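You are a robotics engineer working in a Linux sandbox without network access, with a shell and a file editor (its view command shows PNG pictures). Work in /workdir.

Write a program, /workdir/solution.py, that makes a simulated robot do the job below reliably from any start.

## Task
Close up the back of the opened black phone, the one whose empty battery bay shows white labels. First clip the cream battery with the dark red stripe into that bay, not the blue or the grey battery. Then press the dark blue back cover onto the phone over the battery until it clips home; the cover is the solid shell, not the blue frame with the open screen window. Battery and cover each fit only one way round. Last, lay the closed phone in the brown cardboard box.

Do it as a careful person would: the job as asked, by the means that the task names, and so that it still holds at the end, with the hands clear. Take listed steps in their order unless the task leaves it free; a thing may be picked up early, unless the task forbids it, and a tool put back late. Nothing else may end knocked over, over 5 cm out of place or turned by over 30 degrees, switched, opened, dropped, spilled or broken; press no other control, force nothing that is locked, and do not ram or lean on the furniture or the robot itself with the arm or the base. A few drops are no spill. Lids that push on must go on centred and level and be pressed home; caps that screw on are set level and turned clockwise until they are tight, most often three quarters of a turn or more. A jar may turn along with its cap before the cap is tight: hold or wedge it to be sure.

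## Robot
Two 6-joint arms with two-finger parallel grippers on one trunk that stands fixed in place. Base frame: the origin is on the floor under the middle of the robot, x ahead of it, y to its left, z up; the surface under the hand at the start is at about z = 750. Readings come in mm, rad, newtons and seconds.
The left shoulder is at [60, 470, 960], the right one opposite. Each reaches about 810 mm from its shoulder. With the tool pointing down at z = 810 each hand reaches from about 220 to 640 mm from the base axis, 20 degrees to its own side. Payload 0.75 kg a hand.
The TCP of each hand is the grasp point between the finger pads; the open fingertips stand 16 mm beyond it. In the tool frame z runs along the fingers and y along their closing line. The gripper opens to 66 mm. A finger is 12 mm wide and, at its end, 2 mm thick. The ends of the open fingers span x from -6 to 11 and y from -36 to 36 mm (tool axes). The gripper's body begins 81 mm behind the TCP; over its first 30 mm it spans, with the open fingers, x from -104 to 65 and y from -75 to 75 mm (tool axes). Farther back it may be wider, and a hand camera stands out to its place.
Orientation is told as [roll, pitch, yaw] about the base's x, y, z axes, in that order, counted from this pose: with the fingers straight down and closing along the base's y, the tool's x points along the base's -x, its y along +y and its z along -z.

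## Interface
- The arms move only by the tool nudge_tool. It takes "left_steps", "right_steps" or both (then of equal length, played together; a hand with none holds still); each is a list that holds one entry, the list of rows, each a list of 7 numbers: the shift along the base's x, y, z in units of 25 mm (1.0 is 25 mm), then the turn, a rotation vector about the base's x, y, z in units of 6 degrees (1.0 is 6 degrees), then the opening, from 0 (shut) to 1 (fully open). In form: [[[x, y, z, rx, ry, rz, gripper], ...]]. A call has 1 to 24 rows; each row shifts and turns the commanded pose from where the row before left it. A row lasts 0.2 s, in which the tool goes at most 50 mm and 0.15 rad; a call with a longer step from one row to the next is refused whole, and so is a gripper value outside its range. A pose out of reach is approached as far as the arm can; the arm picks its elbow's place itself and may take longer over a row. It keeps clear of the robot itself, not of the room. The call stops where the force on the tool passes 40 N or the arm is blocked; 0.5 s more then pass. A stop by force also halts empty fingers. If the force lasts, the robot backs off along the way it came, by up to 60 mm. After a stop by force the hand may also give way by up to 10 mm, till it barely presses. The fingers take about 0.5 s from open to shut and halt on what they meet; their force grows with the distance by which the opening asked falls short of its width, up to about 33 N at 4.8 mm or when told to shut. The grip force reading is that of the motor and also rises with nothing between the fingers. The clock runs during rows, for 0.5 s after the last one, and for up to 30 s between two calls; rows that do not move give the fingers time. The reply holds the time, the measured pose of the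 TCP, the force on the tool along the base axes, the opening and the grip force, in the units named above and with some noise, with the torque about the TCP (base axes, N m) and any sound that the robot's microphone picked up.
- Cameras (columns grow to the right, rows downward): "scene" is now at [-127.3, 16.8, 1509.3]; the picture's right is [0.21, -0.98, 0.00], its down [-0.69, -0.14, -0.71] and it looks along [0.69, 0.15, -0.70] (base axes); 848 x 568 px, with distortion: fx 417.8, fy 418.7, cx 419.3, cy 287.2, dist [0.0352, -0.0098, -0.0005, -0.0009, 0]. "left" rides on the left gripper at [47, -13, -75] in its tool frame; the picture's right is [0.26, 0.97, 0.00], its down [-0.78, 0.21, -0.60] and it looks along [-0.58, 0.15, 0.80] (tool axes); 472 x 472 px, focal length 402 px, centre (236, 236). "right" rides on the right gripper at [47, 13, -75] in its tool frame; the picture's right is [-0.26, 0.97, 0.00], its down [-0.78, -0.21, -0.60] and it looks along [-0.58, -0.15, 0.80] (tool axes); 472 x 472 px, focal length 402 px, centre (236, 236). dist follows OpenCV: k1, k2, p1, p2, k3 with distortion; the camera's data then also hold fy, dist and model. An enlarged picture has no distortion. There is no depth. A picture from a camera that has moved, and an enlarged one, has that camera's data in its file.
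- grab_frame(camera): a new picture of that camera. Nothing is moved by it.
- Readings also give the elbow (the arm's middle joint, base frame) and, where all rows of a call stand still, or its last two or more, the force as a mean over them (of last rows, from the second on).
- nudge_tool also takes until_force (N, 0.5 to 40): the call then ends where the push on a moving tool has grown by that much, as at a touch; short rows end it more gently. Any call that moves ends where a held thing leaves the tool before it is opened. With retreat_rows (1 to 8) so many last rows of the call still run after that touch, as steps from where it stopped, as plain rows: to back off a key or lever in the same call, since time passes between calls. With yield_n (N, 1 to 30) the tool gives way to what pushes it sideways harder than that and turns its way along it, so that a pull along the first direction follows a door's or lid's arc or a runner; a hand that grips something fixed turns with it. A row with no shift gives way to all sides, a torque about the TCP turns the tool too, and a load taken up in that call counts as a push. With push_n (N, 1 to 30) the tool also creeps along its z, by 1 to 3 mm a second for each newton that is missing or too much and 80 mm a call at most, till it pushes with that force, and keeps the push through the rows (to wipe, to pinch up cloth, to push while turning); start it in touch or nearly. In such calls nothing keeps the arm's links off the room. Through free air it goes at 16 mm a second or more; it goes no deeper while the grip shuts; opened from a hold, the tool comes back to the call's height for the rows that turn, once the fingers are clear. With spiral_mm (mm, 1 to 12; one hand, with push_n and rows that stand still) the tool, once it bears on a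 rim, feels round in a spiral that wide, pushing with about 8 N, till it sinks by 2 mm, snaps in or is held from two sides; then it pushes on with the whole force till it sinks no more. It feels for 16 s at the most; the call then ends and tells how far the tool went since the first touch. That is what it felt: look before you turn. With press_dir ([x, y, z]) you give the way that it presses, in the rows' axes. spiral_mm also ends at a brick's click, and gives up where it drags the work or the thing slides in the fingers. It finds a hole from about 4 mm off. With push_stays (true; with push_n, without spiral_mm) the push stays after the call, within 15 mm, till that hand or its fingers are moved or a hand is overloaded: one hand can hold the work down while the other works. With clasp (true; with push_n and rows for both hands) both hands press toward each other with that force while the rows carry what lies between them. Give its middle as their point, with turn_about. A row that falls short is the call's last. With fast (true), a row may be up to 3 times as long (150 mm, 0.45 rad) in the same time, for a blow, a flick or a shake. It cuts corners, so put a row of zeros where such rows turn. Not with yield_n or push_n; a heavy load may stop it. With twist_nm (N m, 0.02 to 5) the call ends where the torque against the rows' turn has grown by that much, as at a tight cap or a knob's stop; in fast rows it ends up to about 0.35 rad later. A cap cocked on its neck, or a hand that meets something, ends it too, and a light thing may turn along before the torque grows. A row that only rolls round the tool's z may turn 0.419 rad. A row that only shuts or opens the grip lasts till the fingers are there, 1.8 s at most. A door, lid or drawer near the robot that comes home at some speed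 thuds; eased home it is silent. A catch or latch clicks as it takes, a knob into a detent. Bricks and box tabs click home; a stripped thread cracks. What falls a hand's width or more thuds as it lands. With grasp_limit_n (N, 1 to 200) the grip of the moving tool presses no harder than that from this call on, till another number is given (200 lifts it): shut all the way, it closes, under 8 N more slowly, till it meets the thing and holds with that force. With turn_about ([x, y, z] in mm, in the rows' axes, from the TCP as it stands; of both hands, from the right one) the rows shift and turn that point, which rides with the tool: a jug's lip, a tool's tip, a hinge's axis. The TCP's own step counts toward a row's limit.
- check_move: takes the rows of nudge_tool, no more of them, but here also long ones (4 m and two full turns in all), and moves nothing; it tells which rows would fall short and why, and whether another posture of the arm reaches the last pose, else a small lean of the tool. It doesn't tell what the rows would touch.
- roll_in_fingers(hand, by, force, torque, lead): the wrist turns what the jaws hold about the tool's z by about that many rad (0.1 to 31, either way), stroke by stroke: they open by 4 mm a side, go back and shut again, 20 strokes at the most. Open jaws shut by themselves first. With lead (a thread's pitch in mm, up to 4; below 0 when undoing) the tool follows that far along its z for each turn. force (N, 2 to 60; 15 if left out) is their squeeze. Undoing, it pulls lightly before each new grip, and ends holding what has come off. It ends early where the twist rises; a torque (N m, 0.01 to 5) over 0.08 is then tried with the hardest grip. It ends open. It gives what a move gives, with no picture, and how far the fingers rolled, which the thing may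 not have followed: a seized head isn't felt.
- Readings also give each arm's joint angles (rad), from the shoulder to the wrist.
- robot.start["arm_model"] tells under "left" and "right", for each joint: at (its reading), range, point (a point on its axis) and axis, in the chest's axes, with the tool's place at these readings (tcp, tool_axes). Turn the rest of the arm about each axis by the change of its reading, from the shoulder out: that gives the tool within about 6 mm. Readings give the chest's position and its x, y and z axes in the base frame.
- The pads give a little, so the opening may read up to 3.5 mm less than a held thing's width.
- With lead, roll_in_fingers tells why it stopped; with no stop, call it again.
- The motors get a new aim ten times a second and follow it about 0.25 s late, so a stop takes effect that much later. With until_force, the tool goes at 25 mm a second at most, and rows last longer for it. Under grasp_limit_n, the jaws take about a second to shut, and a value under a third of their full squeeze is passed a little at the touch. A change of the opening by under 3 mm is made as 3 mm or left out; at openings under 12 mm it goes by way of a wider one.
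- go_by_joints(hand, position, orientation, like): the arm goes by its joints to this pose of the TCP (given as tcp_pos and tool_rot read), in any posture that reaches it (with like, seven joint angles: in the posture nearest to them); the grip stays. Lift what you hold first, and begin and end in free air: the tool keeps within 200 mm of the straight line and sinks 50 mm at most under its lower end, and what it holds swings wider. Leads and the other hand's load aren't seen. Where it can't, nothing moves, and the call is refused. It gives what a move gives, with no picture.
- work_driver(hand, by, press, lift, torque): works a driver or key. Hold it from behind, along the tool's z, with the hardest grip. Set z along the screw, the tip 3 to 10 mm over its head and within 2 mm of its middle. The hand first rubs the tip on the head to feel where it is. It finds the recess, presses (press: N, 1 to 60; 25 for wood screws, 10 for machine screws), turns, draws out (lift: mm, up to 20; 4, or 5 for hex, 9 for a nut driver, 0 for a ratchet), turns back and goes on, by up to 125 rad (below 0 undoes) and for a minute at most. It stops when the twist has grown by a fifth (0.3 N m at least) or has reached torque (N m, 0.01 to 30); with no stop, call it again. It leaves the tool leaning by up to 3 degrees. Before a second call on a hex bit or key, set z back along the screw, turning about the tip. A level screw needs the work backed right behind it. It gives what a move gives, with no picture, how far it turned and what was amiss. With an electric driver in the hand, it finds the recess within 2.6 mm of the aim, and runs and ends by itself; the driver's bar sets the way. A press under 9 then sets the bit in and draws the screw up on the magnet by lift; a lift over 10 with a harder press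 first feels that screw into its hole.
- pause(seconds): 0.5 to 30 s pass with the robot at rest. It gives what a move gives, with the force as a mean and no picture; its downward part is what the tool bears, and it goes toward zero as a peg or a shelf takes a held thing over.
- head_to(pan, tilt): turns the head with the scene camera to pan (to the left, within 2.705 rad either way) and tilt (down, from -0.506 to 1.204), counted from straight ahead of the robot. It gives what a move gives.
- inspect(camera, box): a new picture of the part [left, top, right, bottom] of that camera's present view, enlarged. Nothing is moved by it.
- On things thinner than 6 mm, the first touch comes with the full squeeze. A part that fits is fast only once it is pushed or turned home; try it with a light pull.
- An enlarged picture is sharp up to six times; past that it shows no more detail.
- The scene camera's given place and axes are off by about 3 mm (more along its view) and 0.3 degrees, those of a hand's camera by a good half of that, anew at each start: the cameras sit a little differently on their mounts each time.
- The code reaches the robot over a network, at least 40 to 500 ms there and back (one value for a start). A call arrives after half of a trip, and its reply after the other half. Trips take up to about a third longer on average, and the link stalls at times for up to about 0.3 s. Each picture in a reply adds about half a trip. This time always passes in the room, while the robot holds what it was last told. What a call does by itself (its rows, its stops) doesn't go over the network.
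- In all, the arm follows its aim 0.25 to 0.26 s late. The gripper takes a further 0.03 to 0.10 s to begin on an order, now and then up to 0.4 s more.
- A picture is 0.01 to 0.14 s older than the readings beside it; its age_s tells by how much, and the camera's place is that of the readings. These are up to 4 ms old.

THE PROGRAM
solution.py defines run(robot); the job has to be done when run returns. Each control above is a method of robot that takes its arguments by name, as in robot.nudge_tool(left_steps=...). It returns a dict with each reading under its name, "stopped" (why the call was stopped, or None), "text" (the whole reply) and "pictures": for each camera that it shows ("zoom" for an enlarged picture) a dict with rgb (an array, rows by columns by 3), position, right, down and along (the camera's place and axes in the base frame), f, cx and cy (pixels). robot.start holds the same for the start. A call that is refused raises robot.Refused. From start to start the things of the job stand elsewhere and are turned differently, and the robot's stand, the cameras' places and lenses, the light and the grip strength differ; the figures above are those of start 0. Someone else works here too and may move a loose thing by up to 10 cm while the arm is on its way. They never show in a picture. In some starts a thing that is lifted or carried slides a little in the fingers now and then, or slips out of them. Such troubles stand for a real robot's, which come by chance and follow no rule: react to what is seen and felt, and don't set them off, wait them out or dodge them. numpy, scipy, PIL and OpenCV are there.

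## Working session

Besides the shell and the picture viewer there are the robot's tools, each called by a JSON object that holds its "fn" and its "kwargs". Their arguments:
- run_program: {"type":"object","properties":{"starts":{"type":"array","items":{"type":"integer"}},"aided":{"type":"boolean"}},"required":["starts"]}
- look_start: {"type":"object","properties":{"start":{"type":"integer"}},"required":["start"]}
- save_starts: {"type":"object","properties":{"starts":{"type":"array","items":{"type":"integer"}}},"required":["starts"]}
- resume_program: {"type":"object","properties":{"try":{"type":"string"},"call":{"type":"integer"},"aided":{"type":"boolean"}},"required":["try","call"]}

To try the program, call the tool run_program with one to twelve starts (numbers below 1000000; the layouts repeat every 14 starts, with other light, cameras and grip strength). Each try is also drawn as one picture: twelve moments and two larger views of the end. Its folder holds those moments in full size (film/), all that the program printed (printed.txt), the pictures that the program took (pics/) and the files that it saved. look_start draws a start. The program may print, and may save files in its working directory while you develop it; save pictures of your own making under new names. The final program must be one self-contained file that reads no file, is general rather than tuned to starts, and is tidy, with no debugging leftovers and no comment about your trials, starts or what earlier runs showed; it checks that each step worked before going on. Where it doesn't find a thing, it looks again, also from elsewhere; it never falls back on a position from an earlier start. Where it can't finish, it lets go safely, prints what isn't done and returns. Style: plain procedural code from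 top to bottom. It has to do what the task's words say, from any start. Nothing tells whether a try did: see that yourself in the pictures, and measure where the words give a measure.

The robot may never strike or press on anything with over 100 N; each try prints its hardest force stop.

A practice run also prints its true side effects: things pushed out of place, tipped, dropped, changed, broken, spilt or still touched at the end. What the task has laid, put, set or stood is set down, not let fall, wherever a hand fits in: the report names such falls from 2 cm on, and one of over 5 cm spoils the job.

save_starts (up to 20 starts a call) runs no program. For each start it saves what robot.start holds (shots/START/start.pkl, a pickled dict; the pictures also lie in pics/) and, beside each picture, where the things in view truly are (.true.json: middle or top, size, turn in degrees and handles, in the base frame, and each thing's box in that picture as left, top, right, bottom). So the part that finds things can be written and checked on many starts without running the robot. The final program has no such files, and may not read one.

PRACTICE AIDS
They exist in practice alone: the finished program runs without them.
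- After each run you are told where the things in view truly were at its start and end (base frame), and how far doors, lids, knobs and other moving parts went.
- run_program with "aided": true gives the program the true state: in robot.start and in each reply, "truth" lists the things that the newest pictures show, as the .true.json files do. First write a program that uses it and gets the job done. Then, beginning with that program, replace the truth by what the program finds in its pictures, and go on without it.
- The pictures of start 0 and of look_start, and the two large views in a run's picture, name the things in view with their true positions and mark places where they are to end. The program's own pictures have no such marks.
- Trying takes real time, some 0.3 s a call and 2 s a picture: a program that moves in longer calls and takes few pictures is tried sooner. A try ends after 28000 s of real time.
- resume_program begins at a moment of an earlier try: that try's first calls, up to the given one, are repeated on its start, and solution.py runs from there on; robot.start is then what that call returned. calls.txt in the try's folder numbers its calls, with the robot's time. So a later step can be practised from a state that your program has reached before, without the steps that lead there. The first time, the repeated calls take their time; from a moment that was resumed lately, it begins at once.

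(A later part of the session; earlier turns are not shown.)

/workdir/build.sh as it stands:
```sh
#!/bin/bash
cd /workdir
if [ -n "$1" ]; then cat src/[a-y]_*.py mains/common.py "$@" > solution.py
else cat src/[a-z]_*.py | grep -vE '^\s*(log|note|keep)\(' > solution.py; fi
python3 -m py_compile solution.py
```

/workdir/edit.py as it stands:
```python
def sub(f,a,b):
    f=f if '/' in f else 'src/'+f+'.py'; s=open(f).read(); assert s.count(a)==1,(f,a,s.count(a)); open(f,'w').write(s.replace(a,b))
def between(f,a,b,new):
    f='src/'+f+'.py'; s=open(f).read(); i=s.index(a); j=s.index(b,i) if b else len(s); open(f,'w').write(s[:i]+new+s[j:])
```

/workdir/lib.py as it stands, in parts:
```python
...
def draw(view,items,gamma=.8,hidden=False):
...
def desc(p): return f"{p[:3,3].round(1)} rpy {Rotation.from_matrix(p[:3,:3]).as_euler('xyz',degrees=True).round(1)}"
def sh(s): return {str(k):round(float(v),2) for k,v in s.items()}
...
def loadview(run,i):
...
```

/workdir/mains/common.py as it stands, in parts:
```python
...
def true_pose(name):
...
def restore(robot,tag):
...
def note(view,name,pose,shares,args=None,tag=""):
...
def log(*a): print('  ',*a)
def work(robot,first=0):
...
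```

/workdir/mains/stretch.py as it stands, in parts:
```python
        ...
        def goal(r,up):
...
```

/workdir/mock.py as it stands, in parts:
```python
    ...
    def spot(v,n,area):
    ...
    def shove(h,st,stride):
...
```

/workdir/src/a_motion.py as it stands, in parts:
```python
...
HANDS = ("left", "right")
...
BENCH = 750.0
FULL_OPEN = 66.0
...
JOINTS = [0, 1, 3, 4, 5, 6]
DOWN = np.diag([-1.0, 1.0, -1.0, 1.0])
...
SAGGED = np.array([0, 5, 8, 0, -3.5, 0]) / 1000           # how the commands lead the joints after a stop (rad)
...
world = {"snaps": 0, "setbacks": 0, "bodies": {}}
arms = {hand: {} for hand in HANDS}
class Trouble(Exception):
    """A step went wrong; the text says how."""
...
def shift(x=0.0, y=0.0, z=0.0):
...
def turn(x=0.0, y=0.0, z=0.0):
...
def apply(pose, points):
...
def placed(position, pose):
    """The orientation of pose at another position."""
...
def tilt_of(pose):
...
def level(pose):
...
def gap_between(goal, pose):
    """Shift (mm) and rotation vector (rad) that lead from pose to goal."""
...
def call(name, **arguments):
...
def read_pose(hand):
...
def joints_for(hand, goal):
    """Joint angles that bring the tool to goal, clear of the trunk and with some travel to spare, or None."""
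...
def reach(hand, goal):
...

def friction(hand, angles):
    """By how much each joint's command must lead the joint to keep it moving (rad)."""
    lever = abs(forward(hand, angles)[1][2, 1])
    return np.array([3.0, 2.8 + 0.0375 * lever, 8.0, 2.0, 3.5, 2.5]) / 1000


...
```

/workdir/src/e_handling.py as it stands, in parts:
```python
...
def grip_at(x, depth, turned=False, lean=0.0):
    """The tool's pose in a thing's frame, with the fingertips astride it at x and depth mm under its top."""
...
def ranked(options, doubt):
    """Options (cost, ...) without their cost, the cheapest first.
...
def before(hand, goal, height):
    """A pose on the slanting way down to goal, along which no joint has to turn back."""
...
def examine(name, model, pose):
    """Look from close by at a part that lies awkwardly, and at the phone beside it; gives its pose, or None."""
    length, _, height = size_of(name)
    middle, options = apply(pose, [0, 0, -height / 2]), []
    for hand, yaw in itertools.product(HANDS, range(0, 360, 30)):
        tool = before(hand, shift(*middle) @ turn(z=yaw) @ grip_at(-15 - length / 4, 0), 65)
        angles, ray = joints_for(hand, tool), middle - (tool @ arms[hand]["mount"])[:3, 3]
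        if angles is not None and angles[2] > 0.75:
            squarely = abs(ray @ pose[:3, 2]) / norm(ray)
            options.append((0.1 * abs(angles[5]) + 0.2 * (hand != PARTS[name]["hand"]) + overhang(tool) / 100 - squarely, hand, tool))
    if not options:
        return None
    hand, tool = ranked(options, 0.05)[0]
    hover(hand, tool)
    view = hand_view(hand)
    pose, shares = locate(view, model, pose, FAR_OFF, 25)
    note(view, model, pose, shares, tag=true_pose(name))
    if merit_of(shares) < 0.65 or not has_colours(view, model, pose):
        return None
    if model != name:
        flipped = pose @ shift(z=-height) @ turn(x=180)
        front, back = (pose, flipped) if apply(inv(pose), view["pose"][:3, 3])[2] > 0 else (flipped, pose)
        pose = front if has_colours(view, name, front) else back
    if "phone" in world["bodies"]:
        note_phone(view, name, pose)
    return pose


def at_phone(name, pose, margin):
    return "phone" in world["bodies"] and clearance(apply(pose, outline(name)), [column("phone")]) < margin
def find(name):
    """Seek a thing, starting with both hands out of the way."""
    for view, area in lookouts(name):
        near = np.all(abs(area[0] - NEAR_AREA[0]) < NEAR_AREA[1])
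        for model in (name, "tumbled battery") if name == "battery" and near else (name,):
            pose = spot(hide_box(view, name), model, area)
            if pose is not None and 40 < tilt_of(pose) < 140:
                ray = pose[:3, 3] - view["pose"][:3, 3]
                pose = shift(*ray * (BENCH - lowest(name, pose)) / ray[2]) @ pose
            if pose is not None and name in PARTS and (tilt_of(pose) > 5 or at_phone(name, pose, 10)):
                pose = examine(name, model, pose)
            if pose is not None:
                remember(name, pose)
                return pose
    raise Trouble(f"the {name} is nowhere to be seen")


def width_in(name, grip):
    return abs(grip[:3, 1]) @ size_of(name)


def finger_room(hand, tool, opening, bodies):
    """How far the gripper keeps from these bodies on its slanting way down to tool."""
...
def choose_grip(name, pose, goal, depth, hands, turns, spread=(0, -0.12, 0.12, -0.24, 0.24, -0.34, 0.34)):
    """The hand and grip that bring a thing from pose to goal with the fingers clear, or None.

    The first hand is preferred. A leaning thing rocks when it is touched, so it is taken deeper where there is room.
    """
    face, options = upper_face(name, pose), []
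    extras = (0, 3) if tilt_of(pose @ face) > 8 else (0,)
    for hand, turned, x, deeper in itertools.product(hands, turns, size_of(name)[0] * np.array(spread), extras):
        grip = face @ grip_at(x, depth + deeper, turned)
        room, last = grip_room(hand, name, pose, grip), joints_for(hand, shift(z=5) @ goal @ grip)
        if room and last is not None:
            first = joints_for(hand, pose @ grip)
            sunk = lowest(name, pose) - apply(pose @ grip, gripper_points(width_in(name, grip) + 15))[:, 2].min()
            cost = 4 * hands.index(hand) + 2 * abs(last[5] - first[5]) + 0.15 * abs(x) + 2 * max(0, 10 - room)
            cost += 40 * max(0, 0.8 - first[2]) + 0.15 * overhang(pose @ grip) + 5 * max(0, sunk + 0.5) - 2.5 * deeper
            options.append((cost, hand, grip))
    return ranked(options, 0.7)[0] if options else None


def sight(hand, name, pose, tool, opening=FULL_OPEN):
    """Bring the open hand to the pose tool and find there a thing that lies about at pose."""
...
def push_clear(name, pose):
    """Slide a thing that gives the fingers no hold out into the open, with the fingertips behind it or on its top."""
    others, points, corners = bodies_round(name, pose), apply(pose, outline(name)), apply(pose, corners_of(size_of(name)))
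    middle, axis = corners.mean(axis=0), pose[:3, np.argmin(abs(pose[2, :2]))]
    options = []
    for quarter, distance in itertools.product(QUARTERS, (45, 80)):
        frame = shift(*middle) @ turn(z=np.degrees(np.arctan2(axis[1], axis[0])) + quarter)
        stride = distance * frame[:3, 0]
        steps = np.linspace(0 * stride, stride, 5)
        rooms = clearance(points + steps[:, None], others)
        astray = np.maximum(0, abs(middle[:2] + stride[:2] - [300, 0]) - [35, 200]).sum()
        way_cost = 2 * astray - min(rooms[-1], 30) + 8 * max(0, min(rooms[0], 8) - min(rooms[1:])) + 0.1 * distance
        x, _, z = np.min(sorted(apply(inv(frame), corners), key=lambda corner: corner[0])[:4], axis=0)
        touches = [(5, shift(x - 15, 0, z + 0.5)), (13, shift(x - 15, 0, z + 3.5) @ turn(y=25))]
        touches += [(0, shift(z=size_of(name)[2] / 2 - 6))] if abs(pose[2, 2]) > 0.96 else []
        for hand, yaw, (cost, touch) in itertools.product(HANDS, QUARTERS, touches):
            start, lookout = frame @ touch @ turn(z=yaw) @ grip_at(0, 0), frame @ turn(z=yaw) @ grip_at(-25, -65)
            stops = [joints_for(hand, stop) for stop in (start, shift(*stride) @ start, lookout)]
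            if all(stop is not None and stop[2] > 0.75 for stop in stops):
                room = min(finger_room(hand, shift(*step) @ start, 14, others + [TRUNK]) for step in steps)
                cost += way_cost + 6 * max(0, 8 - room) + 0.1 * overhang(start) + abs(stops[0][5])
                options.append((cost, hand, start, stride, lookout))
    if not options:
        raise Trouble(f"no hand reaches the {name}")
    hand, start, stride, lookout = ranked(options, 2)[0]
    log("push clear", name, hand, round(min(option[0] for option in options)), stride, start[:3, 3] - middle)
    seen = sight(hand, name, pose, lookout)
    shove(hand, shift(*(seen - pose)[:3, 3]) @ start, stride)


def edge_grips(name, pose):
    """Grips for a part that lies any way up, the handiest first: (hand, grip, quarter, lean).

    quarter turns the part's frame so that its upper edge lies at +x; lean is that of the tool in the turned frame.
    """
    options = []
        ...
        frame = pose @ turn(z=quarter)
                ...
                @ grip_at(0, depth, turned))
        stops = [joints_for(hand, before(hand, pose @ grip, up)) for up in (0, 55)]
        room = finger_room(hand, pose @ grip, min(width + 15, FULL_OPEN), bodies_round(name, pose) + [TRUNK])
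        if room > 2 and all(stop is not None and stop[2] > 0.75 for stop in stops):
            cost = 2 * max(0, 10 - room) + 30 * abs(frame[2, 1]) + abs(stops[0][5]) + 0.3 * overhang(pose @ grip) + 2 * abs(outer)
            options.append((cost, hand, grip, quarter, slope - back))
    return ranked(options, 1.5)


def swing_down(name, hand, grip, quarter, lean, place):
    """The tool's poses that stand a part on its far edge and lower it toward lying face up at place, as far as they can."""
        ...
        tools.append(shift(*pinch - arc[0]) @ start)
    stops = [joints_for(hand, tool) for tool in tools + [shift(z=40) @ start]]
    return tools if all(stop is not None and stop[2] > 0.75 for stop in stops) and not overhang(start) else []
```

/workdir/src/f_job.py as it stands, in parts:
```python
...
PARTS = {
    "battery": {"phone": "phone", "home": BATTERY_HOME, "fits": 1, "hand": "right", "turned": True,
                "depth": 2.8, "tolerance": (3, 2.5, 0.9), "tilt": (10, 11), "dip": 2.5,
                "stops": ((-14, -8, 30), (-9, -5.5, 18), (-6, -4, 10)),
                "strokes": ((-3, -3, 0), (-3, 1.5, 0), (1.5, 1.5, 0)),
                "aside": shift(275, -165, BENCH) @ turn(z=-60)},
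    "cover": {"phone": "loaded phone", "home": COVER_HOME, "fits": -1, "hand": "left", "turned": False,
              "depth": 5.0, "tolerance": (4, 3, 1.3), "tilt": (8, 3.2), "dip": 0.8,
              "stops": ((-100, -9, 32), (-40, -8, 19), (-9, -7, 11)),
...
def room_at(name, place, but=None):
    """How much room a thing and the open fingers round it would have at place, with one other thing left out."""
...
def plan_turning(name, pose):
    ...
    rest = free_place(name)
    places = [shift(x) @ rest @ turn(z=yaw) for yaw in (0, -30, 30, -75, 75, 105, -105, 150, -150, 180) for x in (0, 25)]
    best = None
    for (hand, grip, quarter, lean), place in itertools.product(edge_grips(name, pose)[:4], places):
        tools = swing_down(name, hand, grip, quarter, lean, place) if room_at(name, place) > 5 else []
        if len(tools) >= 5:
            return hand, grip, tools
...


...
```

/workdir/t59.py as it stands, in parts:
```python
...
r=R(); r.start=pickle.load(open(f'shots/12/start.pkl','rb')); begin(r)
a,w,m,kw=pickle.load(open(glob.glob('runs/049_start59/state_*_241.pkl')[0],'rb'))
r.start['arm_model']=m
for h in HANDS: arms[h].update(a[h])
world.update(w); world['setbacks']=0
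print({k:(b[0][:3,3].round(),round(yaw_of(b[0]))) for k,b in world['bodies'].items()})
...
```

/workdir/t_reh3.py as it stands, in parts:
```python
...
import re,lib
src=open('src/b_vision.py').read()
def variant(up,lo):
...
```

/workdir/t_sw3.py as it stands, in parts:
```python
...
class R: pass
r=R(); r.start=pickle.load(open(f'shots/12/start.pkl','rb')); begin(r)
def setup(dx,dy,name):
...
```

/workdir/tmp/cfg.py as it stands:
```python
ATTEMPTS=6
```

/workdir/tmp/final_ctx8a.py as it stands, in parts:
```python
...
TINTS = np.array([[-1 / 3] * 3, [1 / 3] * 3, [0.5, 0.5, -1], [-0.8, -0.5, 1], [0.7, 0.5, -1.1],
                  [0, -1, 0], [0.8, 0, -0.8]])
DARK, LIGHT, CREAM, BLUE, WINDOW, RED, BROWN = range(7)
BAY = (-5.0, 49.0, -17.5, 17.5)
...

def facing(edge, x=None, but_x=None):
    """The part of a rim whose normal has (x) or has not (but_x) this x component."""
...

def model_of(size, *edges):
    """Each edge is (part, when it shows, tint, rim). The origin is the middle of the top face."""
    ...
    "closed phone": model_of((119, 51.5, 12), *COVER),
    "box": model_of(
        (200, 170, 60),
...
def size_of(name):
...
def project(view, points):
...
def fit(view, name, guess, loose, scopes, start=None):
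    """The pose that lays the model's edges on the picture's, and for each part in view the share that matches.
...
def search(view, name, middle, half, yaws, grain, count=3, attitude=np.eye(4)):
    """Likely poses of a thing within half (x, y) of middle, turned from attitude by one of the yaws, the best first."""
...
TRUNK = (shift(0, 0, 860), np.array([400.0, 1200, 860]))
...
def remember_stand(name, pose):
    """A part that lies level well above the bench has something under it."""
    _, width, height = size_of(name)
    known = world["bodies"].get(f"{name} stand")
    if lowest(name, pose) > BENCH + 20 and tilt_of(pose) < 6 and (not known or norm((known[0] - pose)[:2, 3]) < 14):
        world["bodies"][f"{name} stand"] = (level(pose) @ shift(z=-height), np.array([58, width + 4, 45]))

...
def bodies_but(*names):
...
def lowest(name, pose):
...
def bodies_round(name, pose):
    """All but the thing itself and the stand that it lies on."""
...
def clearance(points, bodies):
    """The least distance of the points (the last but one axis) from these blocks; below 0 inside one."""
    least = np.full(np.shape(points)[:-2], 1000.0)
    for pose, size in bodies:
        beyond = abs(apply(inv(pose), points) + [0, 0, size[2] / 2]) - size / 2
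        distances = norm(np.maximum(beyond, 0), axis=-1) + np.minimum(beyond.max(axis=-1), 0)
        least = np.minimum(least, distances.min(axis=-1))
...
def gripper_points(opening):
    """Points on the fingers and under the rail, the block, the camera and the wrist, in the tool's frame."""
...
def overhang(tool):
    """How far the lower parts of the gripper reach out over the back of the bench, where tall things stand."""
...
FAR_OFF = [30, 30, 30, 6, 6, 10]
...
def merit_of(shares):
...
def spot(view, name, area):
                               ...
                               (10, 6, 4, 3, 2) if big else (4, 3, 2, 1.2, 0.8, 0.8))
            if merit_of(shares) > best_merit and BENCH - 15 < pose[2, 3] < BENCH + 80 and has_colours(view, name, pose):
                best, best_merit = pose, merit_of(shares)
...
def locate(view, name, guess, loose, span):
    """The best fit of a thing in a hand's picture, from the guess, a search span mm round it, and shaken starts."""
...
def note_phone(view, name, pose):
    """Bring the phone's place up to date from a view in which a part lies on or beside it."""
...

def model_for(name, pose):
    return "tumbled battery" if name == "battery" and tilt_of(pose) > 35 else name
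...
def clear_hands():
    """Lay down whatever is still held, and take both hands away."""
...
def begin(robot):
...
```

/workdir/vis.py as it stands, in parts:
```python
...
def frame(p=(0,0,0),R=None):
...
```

```bash
cd /workdir && cat > t_sw4.py <<'EOF'
from lib import *
class R: pass
r=R(); r.start=pickle.load(open(f'shots/12/start.pkl','rb')); begin(r)
a,w,m,kw=pickle.load(open(glob.glob('runs/049_start59/state_*_241.pkl')[0],'rb'))
r.start['arm_model']=m; print(np.array(m['right']['range'])[JOINTS].round(2).tolist())
for h in HANDS: arms[h].update(a[h])
world.update(w); world['setbacks']=0
name='battery'
v,n,pose,_=loadview('runs/049_start59',46)
def why(hand,grip,quarter,lean,place):
    length, _, height = abs(turn(z=quarter)[:3, :3]) @ size_of(name)
    hinge, first = place @ turn(z=quarter) @ shift(-length / 2, 0, -height), np.clip(lean - 35, 0, 78)
    held = shift(length / 2, 0, height) @ turn(z=-quarter) @ grip
    start = hinge @ turn(y=-first) @ held
    P=apply(start,gripper_points(66)); s=''
    s+='r' if room_at(name,place)<=5 else ''
    s+='T' if clearance(P,[TRUNK])<8 else ''
    s+='B' if clearance(P,bodies_but(name))<8 else ''
    s+='o' if overhang(start) else ''
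    j=joints_for(hand,start); s+='J' if j is None else 'e' if j[2]<.75 else ''
    return s or str(len(swing_down(name,hand,grip,quarter,lean,place)))
for hand,grip,q,lean in edge_grips(name,pose):
    print(hand,q,lean,grip[:3,1].round(1))
    for x,y in itertools.product((270,283,295,310),(-230,-180,-140)):
        print(x,y,' '.join(why(hand,grip,q,lean,shift(x,y,755)@turn(z=yaw)).ljust(4) for yaw in range(-180,180,15)))
EOF
python3 t_sw4.py
```

```text
[[-3.05, 3.05], [-1.82, 1.22], [0.03, 3.11], [-3.05, 3.05], [-1.83, 2.2], [-3.05, 3.05]]
right 0 140.97186674934335 [ 0. -1.  0.]
270 -230 T    TJ   TJ   TJ   TJ   TJ   TJ   5    o    o    o    o    o    o    o    oJ   oJ   5    T    T    T    T    T    T   
270 -180 T    T    TJ   TJ   TJ   TJ   T    5    o    o    o    o    o    o    Bo   Bo   BoJ  B    T    T    T    T    T    T   
270 -140 T    T    T    TJ   TJ   TJ   T    r    o    ro   o    o    Bo   Bo   Bo   Bo   BoJ  0    T    rT   T    rT   T    T   
283 -230 T    TJ   TJ   TJ   TJ   TJ   J    5    o    o    o    o    o    o    o    oJ   oJ   5    5    T    T    T    T    T   
283 -180 T    T    TJ   TJ   TJ   TJ   0    5    o    o    o    o    o    o    Bo   BoJ  BoJ  B    4    T    T    T    T    T   
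283 -140 T    T    T    TJ   TJ   TJ   0    r    ro   ro   ro   o    Bo   Bo   Bo   BoJ  BoJ  BJ   2    rT   rT   rT   rT   T   
295 -230 T    TJ   TJ   TJ   TJ   TJ   0    o    o    o    o    o    o    o    o    oJ   oJ   o    4    T    T    T    T    T   
295 -180 T    T    TJ   TJ   TJ   TJ   0    o    o    o    o    o    o    o    Bo   BoJ  BoJ  Bo   B    T    T    T    T    T   
295 -140 T    T    T    TJ   TJ   TJ   5    rBo  rBo  ro   ro   ro   Bo   Bo   Bo   BoJ  BoJ  BoJ  2    rT   rT   rT   rTB  rTB 
310 -230 T    TJ   TJ   TJ   TJ   J    o    o    o    o    o    o    o    o    o    oJ   o    o    o    5    T    T    T    T   
310 -180 T    T    TJ   TJ   TJ   J    o    o    o    o    o    o    o    o    Bo   BoJ  BoJ  Bo   Bo   B    T    T    T    T   
310 -140 rTB  rT   rT   rTJ  rTJ  r    ro   rBo  rBo  rBo  ro   ro   ro   rBo  rBoJ rBoJ rBoJ rBoJ ro   r    rT   rT   rTB  rTB 
right 0 140.97186674934335 [0. 1. 0.]
270 -230 T    T    T    T    T    T    T    0    o    o    o    o    o    o    o    Bo   Bo   B    T    T    T    T    T    T   
270 -180 T    TJ   T    T    T    T    T    0    o    o    o    o    o    o    Bo   Bo   Bo   B    TB   TB   T    T    T    T   
270 -140 T    TJ   T    T    TJ   T    T    r    o    ro   o    o    Bo   Bo   Bo   BoJ  oJ   BJ   TB   rTB  T    rT   T    T   
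283 -230 T    T    T    T    T    T    0    0    o    o    o    o    o    o    o    Bo   Bo   B    0    T    T    T    T    T   
283 -180 T    TJ   T    T    T    T    0    0    o    o    o    o    o    o    Bo   Bo   Bo   B    B    TB   TB   T    T    T   
283 -140 T    TJ   T    T    TJ   T    0    r    ro   ro   ro   o    o    Bo   Bo   BoJ  oJ   BJ   B    rTB  rTB  rT   rT   T   
295 -230 T    T    T    TJ   T    T    0    o    o    o    o    o    o    o    o    Bo   Bo   Bo   B    T    T    T    T    T   
295 -180 T    TJ   T    T    T    T    0    o    o    o    o    o    o    o    Bo   Bo   Bo   Bo   B    TB   TB   T    T    T   
295 -140 T    TJ   T    T    TJ   T    0    rBo  rBo  ro   ro   ro   o    o    Bo   BoJ  oJ   BoJ  B    rTB  rTB  rT   rTB  rTB 
310 -230 T    T    T    TJ   T    0    o    o    o    o    o    o    o    o    o    Bo   Bo   Bo   Bo   0    T    T    T    T   
310 -180 T    T    T    T    T    0    o    o    o    o    o    o    o    o    o    Bo   Bo   Bo   Bo   B    TB   TB   T    T   
310 -140 rTB  rTJ  rT   rT   rT   r    ro   rBo  rBo  rBo  ro   ro   ro   ro   roJ  roJ  roJ  roJ  rBo  rB   rTB  rTB  rTB  rTB 
```

```bash
cd /workdir && cat > t60.py <<'EOF'
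from lib import *
class R: pass
r=R(); r.start=pickle.load(open(f'shots/12/start.pkl','rb')); begin(r)
v,n,pose,_=loadview('runs/049_start60',37); T=v['tool']; print(desc(T@DOWN))
P=apply(T,gripper_points(49)); print(clearance(P,[TRUNK]), P[np.argmin([clearance(p[None],[TRUNK]) for p in P])], gripper_points(49)[np.argmin([clearance(p[None],[TRUNK]) for p in P])])
for x in (-15.9,-9.5): print(x,[clearance(apply(pose@grip_at(0,0,t)@shift(0,0,0),gripper_points(49)),[TRUNK]) for t in (0,1)])
EOF
python3 t60.py; cat mains/probe.py; grep -h -A3 "row " runs/034_start12/out.txt | head -12 | cut -c1-250; grep -l "robot's body" runs/04*/out.txt
```

```text
[281.1 -79.8 796.3] rpy [ -7.8  26.3 135.6]
-31.38561170064122 [159.28 -15.58 828.61] [-104.   27.  -92.]
-15.9 [np.float64(-3.50547408154182), np.float64(-28.12879002977286)]
-9.5 [np.float64(-3.50547408154182), np.float64(-28.12879002977286)]
def test(robot):
    begin(robot)
    for hand in HANDS: park(hand)
    hand='right'; first=True
    for z,tilt in ((772,0),(830,0),(772,-12)):
      for y in (-260,-180,-100,-20,60):
        row=[]
        for yaw in (0,45,90,135,180,-135,-90,-45):
            lo,hi=120,330
            def ok(x):
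                goal=shift(x,y,z)@turn(y=tilt)@turn(z=yaw)@DOWN
                if joints_for(hand,goal) is None: return None
                g=gap_between(goal,read_pose(hand)); g[5]=joints_now(hand)[5]*0+g[5]
                r=robot.check_move(right_steps=[[[*map(float,g[:3]/25),*map(float,np.degrees(g[3:])/6),1.0]]])
                if x==225 and yaw==0 and y==-180: print(r['text'][:600])
                return 'body' not in r['text']
            for _ in range(5):
                x=(lo+hi)/2; r=ok(x)
                if r is None: hi=-1; break
                if r: hi=x
                else: lo=x
            row.append(int(hi))
        print(z,tilt,y,row)
every row is in reach
772 0 -180 [205, 238, 238, 238, 211, 231, 238, 238]
772 0 -100 [211, 238, 238, 238, 211, 225, 238, 238]
772 0 -20 [205, 238, 238, 238, 211, 225, 238, 244]
--
every row is in reach
830 0 -180 [192, 211, 218, 211, 185, 126, 218, 211]
830 0 -100 [192, 211, 218, 211, 185, 126, 218, 211]
830 0 -20 [192, 218, 218, 211, 185, 126, 218, 218]
--
right hand would fall short: row 1 (row 1: the arm would meet the robot's body; short by 4.0 mm and 0.0 rad; no clear posture reaches the last pose from here; it does with the tool turned by [-0.175, 0.192, -0.035] rad about the base axes)
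772 -12 -180 [244, 251, 251, 251, 225, 225, -1, 251]
runs/049_start60/out.txt
```

```bash
cd /workdir && awk '/KEPT trouble call 3/{c++} c>=1' runs/049_start59/out.txt | grep -v "stops so far" | cut -c1-150 | head -24
```

```text
KEPT trouble call 321
  [68] #324 tumbled battery [ 280.  -185.1  736. ] rpy [  0.5  -1.8 -60.7] body:1.00 cap:1.00 
  [69] #325 phone [277.3 -29.2 753.8] rpy [ -0.7   0.2 -90.5] bay:1.00 body:1.00 label:1.00 plates:1.00 
  [70] #329 phone [274.  -26.8 758. ] rpy [  0.   -0.  -90.6] bay:1.00 body:1.00 label:1.00 plates:1.00 
  [71] #331 phone [273.3 -26.6 757.9] rpy [ -0.1   0.  -90.5] bay:1.00 body:1.00 label:1.00 plates:1.00 
  [72] #333 phone [273.3 -26.5 758.3] rpy [ -0.1   0.1 -90.5] bay:0.93 body:1.00 label:1.00 plates:1.00 
  [73] #335 phone [273.2 -26.7 758.3] rpy [ -0.1   0.1 -90.5] bay:0.94 body:1.00 label:1.00 plates:1.00 
  [74] #340 battery [ 268.6 -179.7  755.6] rpy [  1.1  -0.2 -60. ] body:1.00 cap:1.00 stripe:0.00 
  [75] #342 battery [ 268.  -179.4  755.6] rpy [  1.1  -0.1 -60. ] body:1.00 cap:1.00 stripe:0.00 
  [76] #344 battery [ 268.  -179.3  755.3] rpy [  1.3  -0.3 -60. ] body:1.00 cap:1.00 stripe:0.07 
  [77] #346 battery [ 267.7 -179.4  755.1] rpy [  1.1  -0.2 -60. ] body:1.00 cap:1.00 stripe:0.05 
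   miss [-1.   0.8  0.4]
  [78] #349 battery [ 267.1 -179.1  772.4] rpy [  1.2  -0.1 -59.7] body:1.00 cap:1.00 stripe:0.12 
  [79] #351 battery [264.5 -61.  789.4] rpy [ -9.9 -12.2 -90.2] body:1.00 cap:1.00 stripe:0.12 
  [80] #352 phone [273.5 -26.5 758. ] rpy [ -0.1   0.1 -90.5] body:1.00 
   moved [-0.1  0.1  0.1] rpy [0.1 0.1 0.1]
  [81] #354 battery [269.1 -56.1 786.7] rpy [ -9.8 -11.4 -90.9] body:1.00 cap:1.00 stripe:0.12 
  [82] #355 plain phone [273.1 -26.8 758.3] rpy [ -0.    0.1 -90.5] body:1.00 
   moved [ 0.3 -0.1  0.1] rpy [0.1 0.  0. ]
  [83] #357 battery [270.2 -53.8 779.7] rpy [-10.1 -11.  -90.7] body:1.00 cap:1.00 stripe:0.12 
  [84] #358 plain phone [273.  -27.  758.3] rpy [  0.    0.1 -90.5] body:1.00 
   moved [ 0.3 -0.3  0. ] rpy [0.1 0.  0. ]
   off plan [0.7 0.9 0.6] rpy [-0.   0.4  0. ][ -7.7 -15.3   3.4]
   off plan [-0.4 -0.4 -0.6] rpy [-0.4 -0.3  0. ][ -9.6 -15.9   4.1]
```

```bash
cd /workdir && cp -r src tmp/src_ctx8 && cat > /tmp/e.py <<'EOF'
from edit import *
sub('b_vision','''def facing(edge''','''def ring(radius):
    """Rows like those of rim for a circle."""
    angles = np.linspace(0, 2 * np.pi, 36, endpoint=False)
    return np.array([[radius * cos, radius * sin, 0, cos, sin, 0, -sin, cos, 0] for cos, sin in zip(np.cos(angles), np.sin(angles))])


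def facing(edge''')
sub('b_vision','''    "box": model_of(''','''    "spool": model_of((57, 57, 27), ("body", "always", PALE, ring(28.5)), ("hole", "always", DARK, ring(7.5))),
    "box": model_of(''')
sub('b_vision','''[0, -1, 0], [0.8, 0, -0.8]])
DARK, LIGHT, CREAM, BLUE, WINDOW, RED, BROWN = range(7)''','''[0, -1, 0], [0.8, 0, -0.8], [-0.8, 0, 1.2]])
DARK, LIGHT, CREAM, BLUE, WINDOW, RED, BROWN, PALE = range(8)''')
EOF
PYTHONPATH=. python3 /tmp/e.py; cat > t_spool.py <<'EOF'
from lib import *
import re
ims=[]
for d in sorted(glob.glob('runs/048*')+glob.glob('runs/049*')):
    L=[l for l in open(d+'/out.txt') if re.match(r'\s+\[\d+\] #\d+ closed phone',l)]
    if not L: continue
    i=int(re.match(r'\s+\[(\d+)',L[0]).group(1)); v,n,p,_=loadview(d,i)
    c=[l for l in open(d+'/out.txt') if re.match(r'\s+\[\d+\] #\d+ cover',l)][0]
    xy=np.array([float(a) for a in re.search(r'cover \[([^]]*)\]',c).group(1).split()])
    best=None
    for g in search(v,'spool',np.array([*xy[:2],777]),(90,90),[0],2,5):
        q,s=fit(v,'spool',g,[10,10,1,.5,.5,1],(4,3,2,1.2,.8))
        if best is None or merit_of(s)>merit_of(best[1]): best=q,s
    q,s=best; print(d[5:],xy.round(),desc(q),sh(s))
    im=draw(v,[('spool',q)]); c=project(v,q[:3,3]); r=int(50*v['f']/norm(q[:3,3]-v['pose'][:3,3]))
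    ims.append(cv2.resize(cv2.getRectSubPix(im,(2*r,2*r),tuple(map(float,c))),(240,240),interpolation=cv2.INTER_CUBIC))
ims=ims[:12]
cv2.imwrite('tmp/a.png',np.vstack([np.hstack(ims[:6]),np.hstack(ims[6:12])]))
EOF
python3 t_spool.py
```

```text
048_start42 [345. 152. 787.] [346.2 152.1 776.9] rpy [ 0. -0.  0.] {'hole': 1.0, 'body': 1.0}
048_start47 [353. 100. 792.] [358.  101.4 776.9] rpy [ 0. -0.  0.] {'hole': 1.0, 'body': 1.0}
048_start49 [349. 142. 789.] [351.7 142.6 776.9] rpy [-0.  -0.1 -0. ] {'hole': 1.0, 'body': 1.0}
048_start50 [350. 102. 792.] [355.2 103.2 776.9] rpy [ 0. -0.  0.] {'hole': 0.86, 'body': 1.0}
048_start53 [395.  95. 788.] [396.9  95.3 776.9] rpy [-0.  -0.1 -0. ] {'hole': 1.0, 'body': 1.0}
048_start55 [345. 198. 783.] [344.  197.8 776.8] rpy [-0.1  0.1 -0. ] {'hole': 1.0, 'body': 1.0}
048_start57 [402. 197. 782.] [400.  196.  776.8] rpy [-0.1  0.1 -0. ] {'hole': 1.0, 'body': 1.0}
048_start58 [346. 149. 794.] [351.8 150.9 777.1] rpy [ 0.1 -0.3 -0. ] {'hole': 1.0, 'body': 1.0}
049_start29 [400. 201. 786.] [462.  114.6 777. ] rpy [-0.  -0.1  0. ] {'hole': 0.58, 'body': 0.22}
049_start33 [354. 102. 802.] [365.4 103.7 777.4] rpy [ 0.1 -0.5 -0. ] {'hole': 0.92, 'body': 0.97}
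049_start35 [347. 148. 788.] [349.5 148.4 776.9] rpy [ 0.  -0.1 -0. ] {'hole': 1.0, 'body': 1.0}
049_start41 [350. 200. 785.] [349.5 199.4 776.8] rpy [-0.   0.1 -0. ] {'hole': 1.0, 'body': 1.0}
049_start60 [349. 147. 795.] [356.1 148.5 777.3] rpy [ 0.1 -0.4 -0. ] {'hole': 0.94, 'body': 1.0}
```

View /workdir/tmp/a.png

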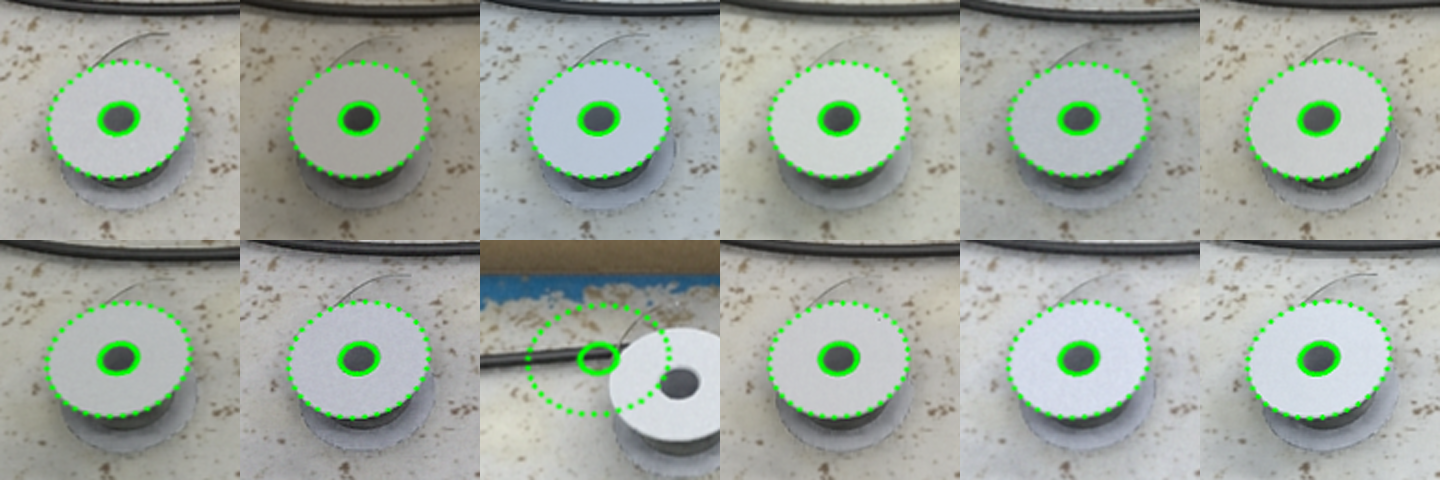

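```bash
cd /workdir && cat > /tmp/e.py <<'EOF'
from edit import *
# round stand
sub('c_room','''    _, width, height = size_of(name)
    known =''','''    known =''')
sub('c_room','''(level(pose) @ shift(z=-height), np.array([58, width + 4, 45]))''','''(level(pose) @ shift(z=-size_of(name)[2]), np.array(PARTS[name]["stand"]))''')
sub('c_room','''    if lowest(name, pose) > BENCH + 20 and tilt_of(pose) < 6 and (not known or norm((known[0] - pose)[:2, 3]) < 14):''','''    raised = name in PARTS and lowest(name, pose) > BENCH + 20 and tilt_of(pose) < 6
    if raised and (not known or norm((known[0] - pose)[:2, 3]) < 18):''')
sub('c_room','''    """The least distance of the points (the last but one axis) from these blocks; below 0 inside one."""''','''    """The least distance of the points (the last but one axis) from these bodies; below 0 inside one.

    A body is a block, or a drum if it is as long as it is wide.
    """''')
sub('c_room','''        beyond = abs(apply(inv(pose), points) + [0, 0, size[2] / 2]) - size / 2
''','''        offsets = abs(apply(inv(pose), points) + [0, 0, size[2] / 2])
        if size[0] == size[1]:
            offsets[..., 0], offsets[..., 1] = np.hypot(offsets[..., 0], offsets[..., 1]), 0
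        beyond = offsets - size / 2
''')
sub('f_job','''"tilt": (10, 11), "dip": 2.5,''','''"tilt": (10, 11), "dip": 2.5, "stand": (58, 38, 45),''')
sub('f_job','''"tilt": (8, 3.2), "dip": 0.8,''','''"tilt": (8, 3.2), "dip": 0.8, "stand": (60, 60, 45),''')
sub('d_seeing','''def model_for(''','''def note_spool(view):
    """Bring the place of the light spool that the cover lay on up to date, if the view shows it."""
    stand, size = world["bodies"]["cover stand"]
    fits = [fit(view, "spool", guess, [10, 10, 4, 1, 1, 1], (4, 3, 2, 1.2, 0.8))
            for guess in search(view, "spool", stand[:3, 3], (70, 70), [0], 2, 5)]
    spool, shares = max(fits, key=lambda entry: merit_of(entry[1]))
    note(view, "spool", spool, shares)
    if merit_of(shares) > 0.8:
        world["bodies"]["cover stand"] = (level(spool), size)


def model_for(''')
sub('d_seeing','''            if merit_of(shares) > best_merit and BENCH - 15 < pose[2, 3]''','''            if merit_of(shares) > best_merit and BENCH - 35 < pose[2, 3]''')
between('e_handling','''    pose, shares = locate(view, model, pose, FAR_OFF, 25)
''','''    if merit_of(shares) < 0.65''','''    pose, shares = locate(view, model, pose, FAR_OFF, 25)
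    guess = spot(view, model, (middle[:2], (45, 45))) if merit_of(shares) < 0.85 else None
    if guess is not None:
        pose, shares = max((pose, shares), locate(view, model, guess, FAR_OFF, 0), key=lambda entry: merit_of(entry[1]))
    note(view, model, pose, shares, tag=true_pose(name))
''')
sub('e_handling','''        note_phone(view, name, pose)
    return pose
''','''        note_phone(view, name, pose)
    if name == "cover" and "cover stand" in world["bodies"]:
        note_spool(view)
    return pose
''')
sub('e_handling','''"""Look from close by at a part that lies awkwardly, and at the phone beside it; gives its pose, or None."""''','''"""Look from close by at a part that is off its stand, and at what lies beside it; gives its pose, or None."""''')
between('e_handling','''            if pose is not None and 40 < tilt_of(pose) < 140:''','''            if pose is not None:
                remember''','''            if pose is not None and name in PARTS:
                ray, above = pose[:3, 3] - view["pose"][:3, 3], lowest(name, pose) - BENCH
                if above < 0 or 40 < tilt_of(pose) < 140:
                    pose = shift(*-ray * above / ray[2]) @ pose
                if model != name or above < 18 or tilt_of(pose) > 5 or at_phone(name, pose, 10):
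                    pose = examine(name, model, pose)
''')
# robot's own check
sub('a_motion','''def friction(hand''','''def clear_of_body(hand, goal):
    """Ask the robot whether the arm keeps clear of its body at goal, with a little to spare."""
    step = gap_between(placed(goal[:3, 3] - [6, 0, 0], inv(arms[hand]["skew"]) @ goal), read_pose(hand))
    row = [*map(float, np.r_[step[:3] / 25, np.degrees(step[3:]) / 6]), 1.0]
    return "body" not in call("check_move", **{f"{hand}_steps": [[row]]})["text"]


def friction(hand''')
sub('e_handling','''    return ranked(options, 0.7)[0] if options else None''','''    return next((option for option in ranked(options, 0.7)[:8] if clear_of_body(option[0], pose @ option[1])), None)''')
# push
sub('e_handling','''        touches = [(5, shift(x - 15, 0, z + 0.5)), (13, shift(x - 15, 0, z + 3.5) @ turn(y=25))]
''','''        breadth = np.ptp(apply(inv(frame), corners)[:, 1])
        touches = [(cost + 8 * abs(side), shift(x - 15, 0.28 * breadth * side, z + up) @ turn(y=lean))
                   for cost, up, lean in ((5, 0.5, 0), (13, 3.5, 25)) for side in (0, -1, 1)]
''')
sub('e_handling','''            stops = [joints_for(hand, stop) for stop in (start, shift(*stride) @ start, lookout)]
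            if all(stop is not None and stop[2] > 0.75 for stop in stops):
                room = min(finger_room(hand, shift(*step) @ start, 14, others + [TRUNK]) for step in steps)
                cost += way_cost + 6 * max(0, 8 - room) + 0.1 * overhang(start) + abs(stops[0][5])
                options.append((cost, hand, start, stride, lookout))
    if not options:
        raise Trouble(f"no hand reaches the {name}")
    hand, start, stride, lookout = ranked(options, 2)[0]
    log("push clear", name, hand, round(min(option[0] for option in options)), stride, start[:3, 3] - middle)
    seen = sight(hand, name, pose, lookout)
    shove(hand, shift(*(seen - pose)[:3, 3]) @ start, stride)
''','''            room = min(finger_room(hand, shift(*step) @ start, 14, others + [TRUNK]) for step in steps)
            cost += way_cost + 4 * max(0, 8 - room) + 15 * max(0, 3 - room) + 0.1 * overhang(start)
            options.append((cost + 6 * (hand != ("left" if middle[1] > 0 else "right")) + 0.01 * yaw, hand, start, stride, lookout))
    for hand, start, stride, lookout in ranked(options, 2):
        if within_reach(hand, (start, shift(*stride) @ start, lookout)):
            log("push clear", name, hand, [round(o[0]) for o in options if o[2] is start], stride, start[:3, 3] - middle)
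            seen = sight(hand, name, pose, lookout)
            shove(hand, shift(*(seen - pose)[:3, 3]) @ start, stride)
            return
    raise Trouble(f"no hand reaches the {name}")
''')
sub('e_handling','''def width_in(''','''def within_reach(hand, tools):
    """Whether the arm reaches all these poses with its elbow well bent."""
    return all(angles is not None and angles[2] > 0.75 for angles in (joints_for(hand, tool) for tool in tools))


def width_in(''')
sub('e_handling','''        stops = [joints_for(hand, before(hand, pose @ grip, up)) for up in (0, 55)]
        room = finger_room(hand, pose @ grip, min(width + 15, FULL_OPEN), bodies_round(name, pose) + [TRUNK])
        if room > 2 and all(stop is not None and stop[2] > 0.75 for stop in stops):
            cost = 2 * max(0, 10 - room) + 30 * abs(frame[2, 1]) + abs(stops[0][5]) + 0.3 * overhang(pose @ grip) + 2 * abs(outer)
            options.append((cost, hand, grip, quarter, slope - back))''','''        room = finger_room(hand, pose @ grip, min(width + 15, FULL_OPEN), bodies_round(name, pose) + [TRUNK])
        if room > 2 and within_reach(hand, [before(hand, pose @ grip, up) for up in (0, 55)]):
            cost = 2 * max(0, 10 - room) + 30 * abs(frame[2, 1]) + 0.3 * overhang(pose @ grip) + 2 * abs(outer)
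            options.append((cost + abs(reach(hand, pose @ grip)[5]), hand, grip, quarter, slope - back))''')
sub('e_handling','''    stops = [joints_for(hand, tool) for tool in tools + [shift(z=40) @ start]]
    return tools if all(stop is not None and stop[2] > 0.75 for stop in stops) and not overhang(start) else []''','''    return tools if tools and overhang(start) < 12 and within_reach(hand, tools + [shift(z=40) @ start]) else []''')
sub('f_job','''    places = [shift(x) @ rest @ turn(z=yaw) for yaw in (0, -30, 30, -75, 75, 105, -105, 150, -150, 180) for x in (0, 25)]
    best = None
    for (hand, grip, quarter, lean), place in itertools.product(edge_grips(name, pose)[:4], places):
        tools = swing_down(name, hand, grip, quarter, lean, place) if room_at(name, place) > 5 else []
''','''    places = [shift(x, y) @ rest @ turn(z=yaw) for x in (0, 12, 25, 40) for y in (0, -20, 20, -40, 40) for yaw in range(-180, 180, 15)]
    places = sorted((place for place in places if room_at(name, place) > 5),
                    key=lambda place: norm(gap_between(place, rest) * [1, 1, 0, 0, 0, 30]))
    best = None
    for (hand, grip, quarter, lean), place in itertools.product(edge_grips(name, pose)[:4], places):
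        tools = swing_down(name, hand, grip, quarter, lean, place)
''')
EOF
PYTHONPATH=. python3 /tmp/e.py; cat edit.py | head -20; python3 t59.py | head -8; grep -n "check_move\|def \|__getattr__" mock.py | head -20
```

```text
def sub(f,a,b):
    f=f if '/' in f else 'src/'+f+'.py'; s=open(f).read(); assert s.count(a)==1,(f,a,s.count(a)); open(f,'w').write(s.replace(a,b))
def between(f,a,b,new):
    f='src/'+f+'.py'; s=open(f).read(); i=s.index(a); j=s.index(b,i) if b else len(s); open(f,'w').write(s[:i]+new+s[j:])
{'battery stand': (array([349., -96., 785.]), 0), 'cover': (array([352., 152., 779.]), 0), 'cover stand': (array([352., 152., 772.]), 0), 'box end -1': (array([ 606., -121.,  803.]), 103), 'box side -1': (array([665.,  -8., 803.]), 103), 'box end 1': (array([563.,  70., 803.]), 103), 'box side 1': (array([504., -44., 804.]), 103), 'phone': (array([274., -24., 760.]), -90), 'battery': (array([ 270., -180.,  750.]), -60)}
skew {'left': array([0., 0., 0.]), 'right': array([0.12, 0.59, 2.06])}
[ 277.  -173.6  749.4] rpy [178.6   0.8 -65.1]
[('right', 0, 141), ('right', 0, 141)]
True
[ 271.9 -179.1  750. ] rpy [177.7   1.  -59.8]
[('right', 0, 141), ('right', 0, 141)]
True
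4:def trial(layout,over=None,verbose=False):
14:    def flat(n,p):
16:    def key(name): return 'cover' if name=='closed phone' else name.split()[-1]
19:        def __init__(s):
21:        def tool(s,h): return g.forward(h,s.q[h])[0]
22:        def rep(s,**k):
28:        def pic(s,c):
33:        def grab_frame(s,camera): return s.rep(pictures={camera:s.pic(camera)})
34:        def inspect(s,camera,box): return s.rep(pictures={'zoom':s.pic('scene')})
35:        def head_to(s,**k): return s.rep()
36:        def nudge_tool(s,**k):
64:    def spot(v,n,area):
72:    def shove(h,st,stride):
```

```bash
cd /workdir && cat > /tmp/e.py <<'EOF'
from edit import *
between('e_handling','''            room = min(finger_room(hand, shift(*step) @ start, 14''','''def edge_grips''','''            if within_reach(hand, (start, shift(*stride) @ start, lookout)):
                room = min(finger_room(hand, shift(*step) @ start, 14, others + [TRUNK]) for step in steps)
                cost += way_cost + 4 * max(0, 8 - room) + 15 * max(0, 3 - room) + 0.1 * overhang(start)
                options.append((cost + abs(reach(hand, start)[5]), hand, start, stride, lookout))
    if not options:
        raise Trouble(f"no hand reaches the {name}")
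    hand, start, stride, lookout = ranked(options, 2)[0]
    log("push clear", name, hand, round(min(option[0] for option in options)), stride, start[:3, 3] - middle)
    seen = sight(hand, name, pose, lookout)
    shove(hand, shift(*(seen - pose)[:3, 3]) @ start, stride)


''')
sub('./mock.py','''        def head_to(s''','''        def check_move(s,**k): return {'text':'every row is in reach'}
        def head_to(s''')
EOF
PYTHONPATH=. python3 /tmp/e.py; sed -n 55,100p mock.py | cut -c1-200
```

```text
                        for m in S['held'][1]: P[m]=d@P[m]
                        S['held']=None
                    else: continue
                s.o[h]=66*row[6]
                if row[6]==0 and g.arms[h]['load']:
                    n=key(g.arms[h]['load']); group={n}|(S['clip']|{'phone'} if n=='phone' or n in S['clip'] else set())
                    S['held']=(h,{m:inv(t)@P[m] for m in group},n); s.o[h]=g.arms[h]['width']-1
                for n in ('battery','cover'):
                    if abs(s.o[h]-14)<1 and n not in S['clip'] and norm((P['phone']@g.PARTS[n]['home']-P[n])[:3,3])<1 and norm(t[:3,3]-P[n][:3,3])<21: S['clip'].add(n); heard='snap'
            return s.rep(heard=heard)
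    def spot(v,n,area):
        if over and n==over[0] and not S.get('done') and 'box end 1' in g.world['bodies']:
            S['done']=1; p=shift(*over[1:3],0)@turn(z=over[3])@turn(y=over[5])@turn(x=over[4]); P[n]=shift(z=750-g.lowest(n,p))@p
            P['phone'],old=shift(280,-30,760.5)@turn(z=-90),P['phone']; g.remember('phone',P['phone'])
            if 'battery' in S['clip']: P['battery']=P['phone']@inv(old)@P['battery']
        p=P[key(n)]
        if n=='battery' and g.tilt_of(p)>40: return None
        return p.copy() if np.all(abs(p[:2,3]-area[0])<area[1]) else None
    def shove(h,st,stride):
        _shove(h,st,stride); n=over[0]; P[n]=flat(n,shift(*stride)@P[n])
    _shove=G['shove']
    G.update(press=lambda h,m:g.play(h,g.still_rows(h,1)),spot=spot,shove=shove,locate=lambda v,n,*a:(P[key(n)].copy(),{'body':1}),fit=lambda v,n,*a:(P[key(n)].copy(),{'body':1}),calibrate=lambda h:Tr
      has_colours=lambda v,n,p:n!='battery' or (p[:3,2]@P[n][:3,2]>0 and g.apply(inv(p),v['pose'][:3,3])[2]>0),
      log=lambda *a:S['log'].append(' '.join(map(str,a))),note=lambda *a,**k:None,keep=lambda *a,**k:None,truth=lambda *a:'',true_pose=lambda n:'',off_plan=lambda *a:'',
      desc=lambda p:str(np.r_[p[:3,3],g.yaw_of(p)].round().astype(int)),ATTEMPTS=2,print=lambda *a:S['log'].append('!! '+' '.join(map(str,a))))
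    G['run'](R())
    L=[l[:110] for l in S['log'] if verbose or l.startswith(("!!","swing","push","lay out"))]
    print(layout,over or '',S['calls'],'elbow',round(S['minelbow'],2),' | '.join(L).replace('  ',' '),flush=True)
if __name__=='__main__':
    np.set_printoptions(suppress=True,precision=1)
    for a in sys.argv[1:]:
        v=a.split(','); trial(int(v[0]),(v[1],*map(float,v[2:])) if len(v)>1 else None)
```

```bash
cd /workdir && sed -i 's/G.update(press=/G.update(note_spool=lambda v:None,press=/' mock.py && time python3 mock.py 3 1 3,battery,293,-132,-75,180,0 5,battery,330,-60,20,180,0 1,battery,339,-43,0,180,0 3,cover,300,90,-30,180,0 1,cover,369,161,-21,33,0
```

```text
3  172 elbow 0.91 lay out phone right [270 -30 760 -90] [-3.2 0. 10.4] | !! Done.
1  172 elbow 0.88 lay out phone left [280 -30 760 -90] [ 3.2 0. 10.4] | !! Done.
3 ('battery', 293.0, -132.0, -75.0, 180.0, 0.0) 184 elbow 0.91 swing right [ 35  0 -14 -180] [ 270 -155 777 -75] 5 | !! Done.
5 ('battery', 330.0, -60.0, 20.0, 180.0, 0.0) 208 elbow 0.92 lay out battery right [ 265 -215 750 -60] [ 3.2 -0. -18.6] | swing right [ 35  0 -14 -180] [ 270 -190 777 -75] 5 | !! Done.
1 ('battery', 339.0, -43.0, 0.0, 180.0, 0.0) 208 elbow 0.88 lay out battery right [ 275 -165 750 -60] [ -3.2 -0. -18.6] | swing right [ 35  0 -14 -180] [ 268 -140 777 -75] 5 | !! Done.
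3 ('cover', 300.0, 90.0, -30.0, 180.0, 0.0) 236 elbow 0.91 lay out phone right [270 -30 760 -90] [-3.2 0. 10.4] | lay out cover left [260 190 750 -75] [-25.4 -0. -18.4] | swing right [ 62  0 -19  0] [246 242 810 -75] 5 | !! Done.
1 ('cover', 369.0, 161.0, -21.0, 33.0, 0.0) 194 elbow 0.88 lay out phone left [280 -30 760 -90] [ 3.2 0. 10.4] | push clear cover left 9 [-28.7 -74.7  0. ] [-18.5 44.9 28. ] | !! Done.
real	2m15.363s
user	2m15.143s
sys	0m0.260s
```

```bash
cd /workdir && cat > mains/res.py <<'EOF'
def test(robot):
    import glob,re
    for run,n,first in STATES:
        t=[l for l in open(f'/workdir/runs/{run}/calls.txt') if l.split()[:1]==[str(n)]][0].split()[1]
        if abs(float(t)-robot.start['time'])<6 and (robot.start.get('truth') is not None): 
            a=pickle.load(open(glob.glob(f'/workdir/runs/{run}/state_*_{n}.pkl')[0],'rb'))
            if a[2] is None or 'arm_model' not in robot.start or True: break
    log('RESUME',run,n)
    restore(robot,(run,n))
    for h in HANDS: arms[h].setdefault('width',34); arms[h]['lead']=SAGGED.copy() if arms[h]['load'] else arms[h]['lead']
    for k,s in (('cover stand',(60,60,45)),):
        if k in world['bodies']: world['bodies'][k]=(world['bodies'][k][0],np.array(s))
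    clear_hands(); work(robot,first)
EOF
for r in 29:262 59:65 60:92; do grep -E "^${r#*:} " runs/049_start${r%:*}/calls.txt | cut -c1-60; done
echo "STATES=[('049_start29',262,2),('049_start59',65,1),('049_start60',92,1)]; ATTEMPTS=5" > tmp/cfg.py; ./build.sh mains/res.py tmp/cfg.py
```

```text
262 415.1 s grab_frame
65 84.5 s grab_frame
92 131.7 s grab_frame
```

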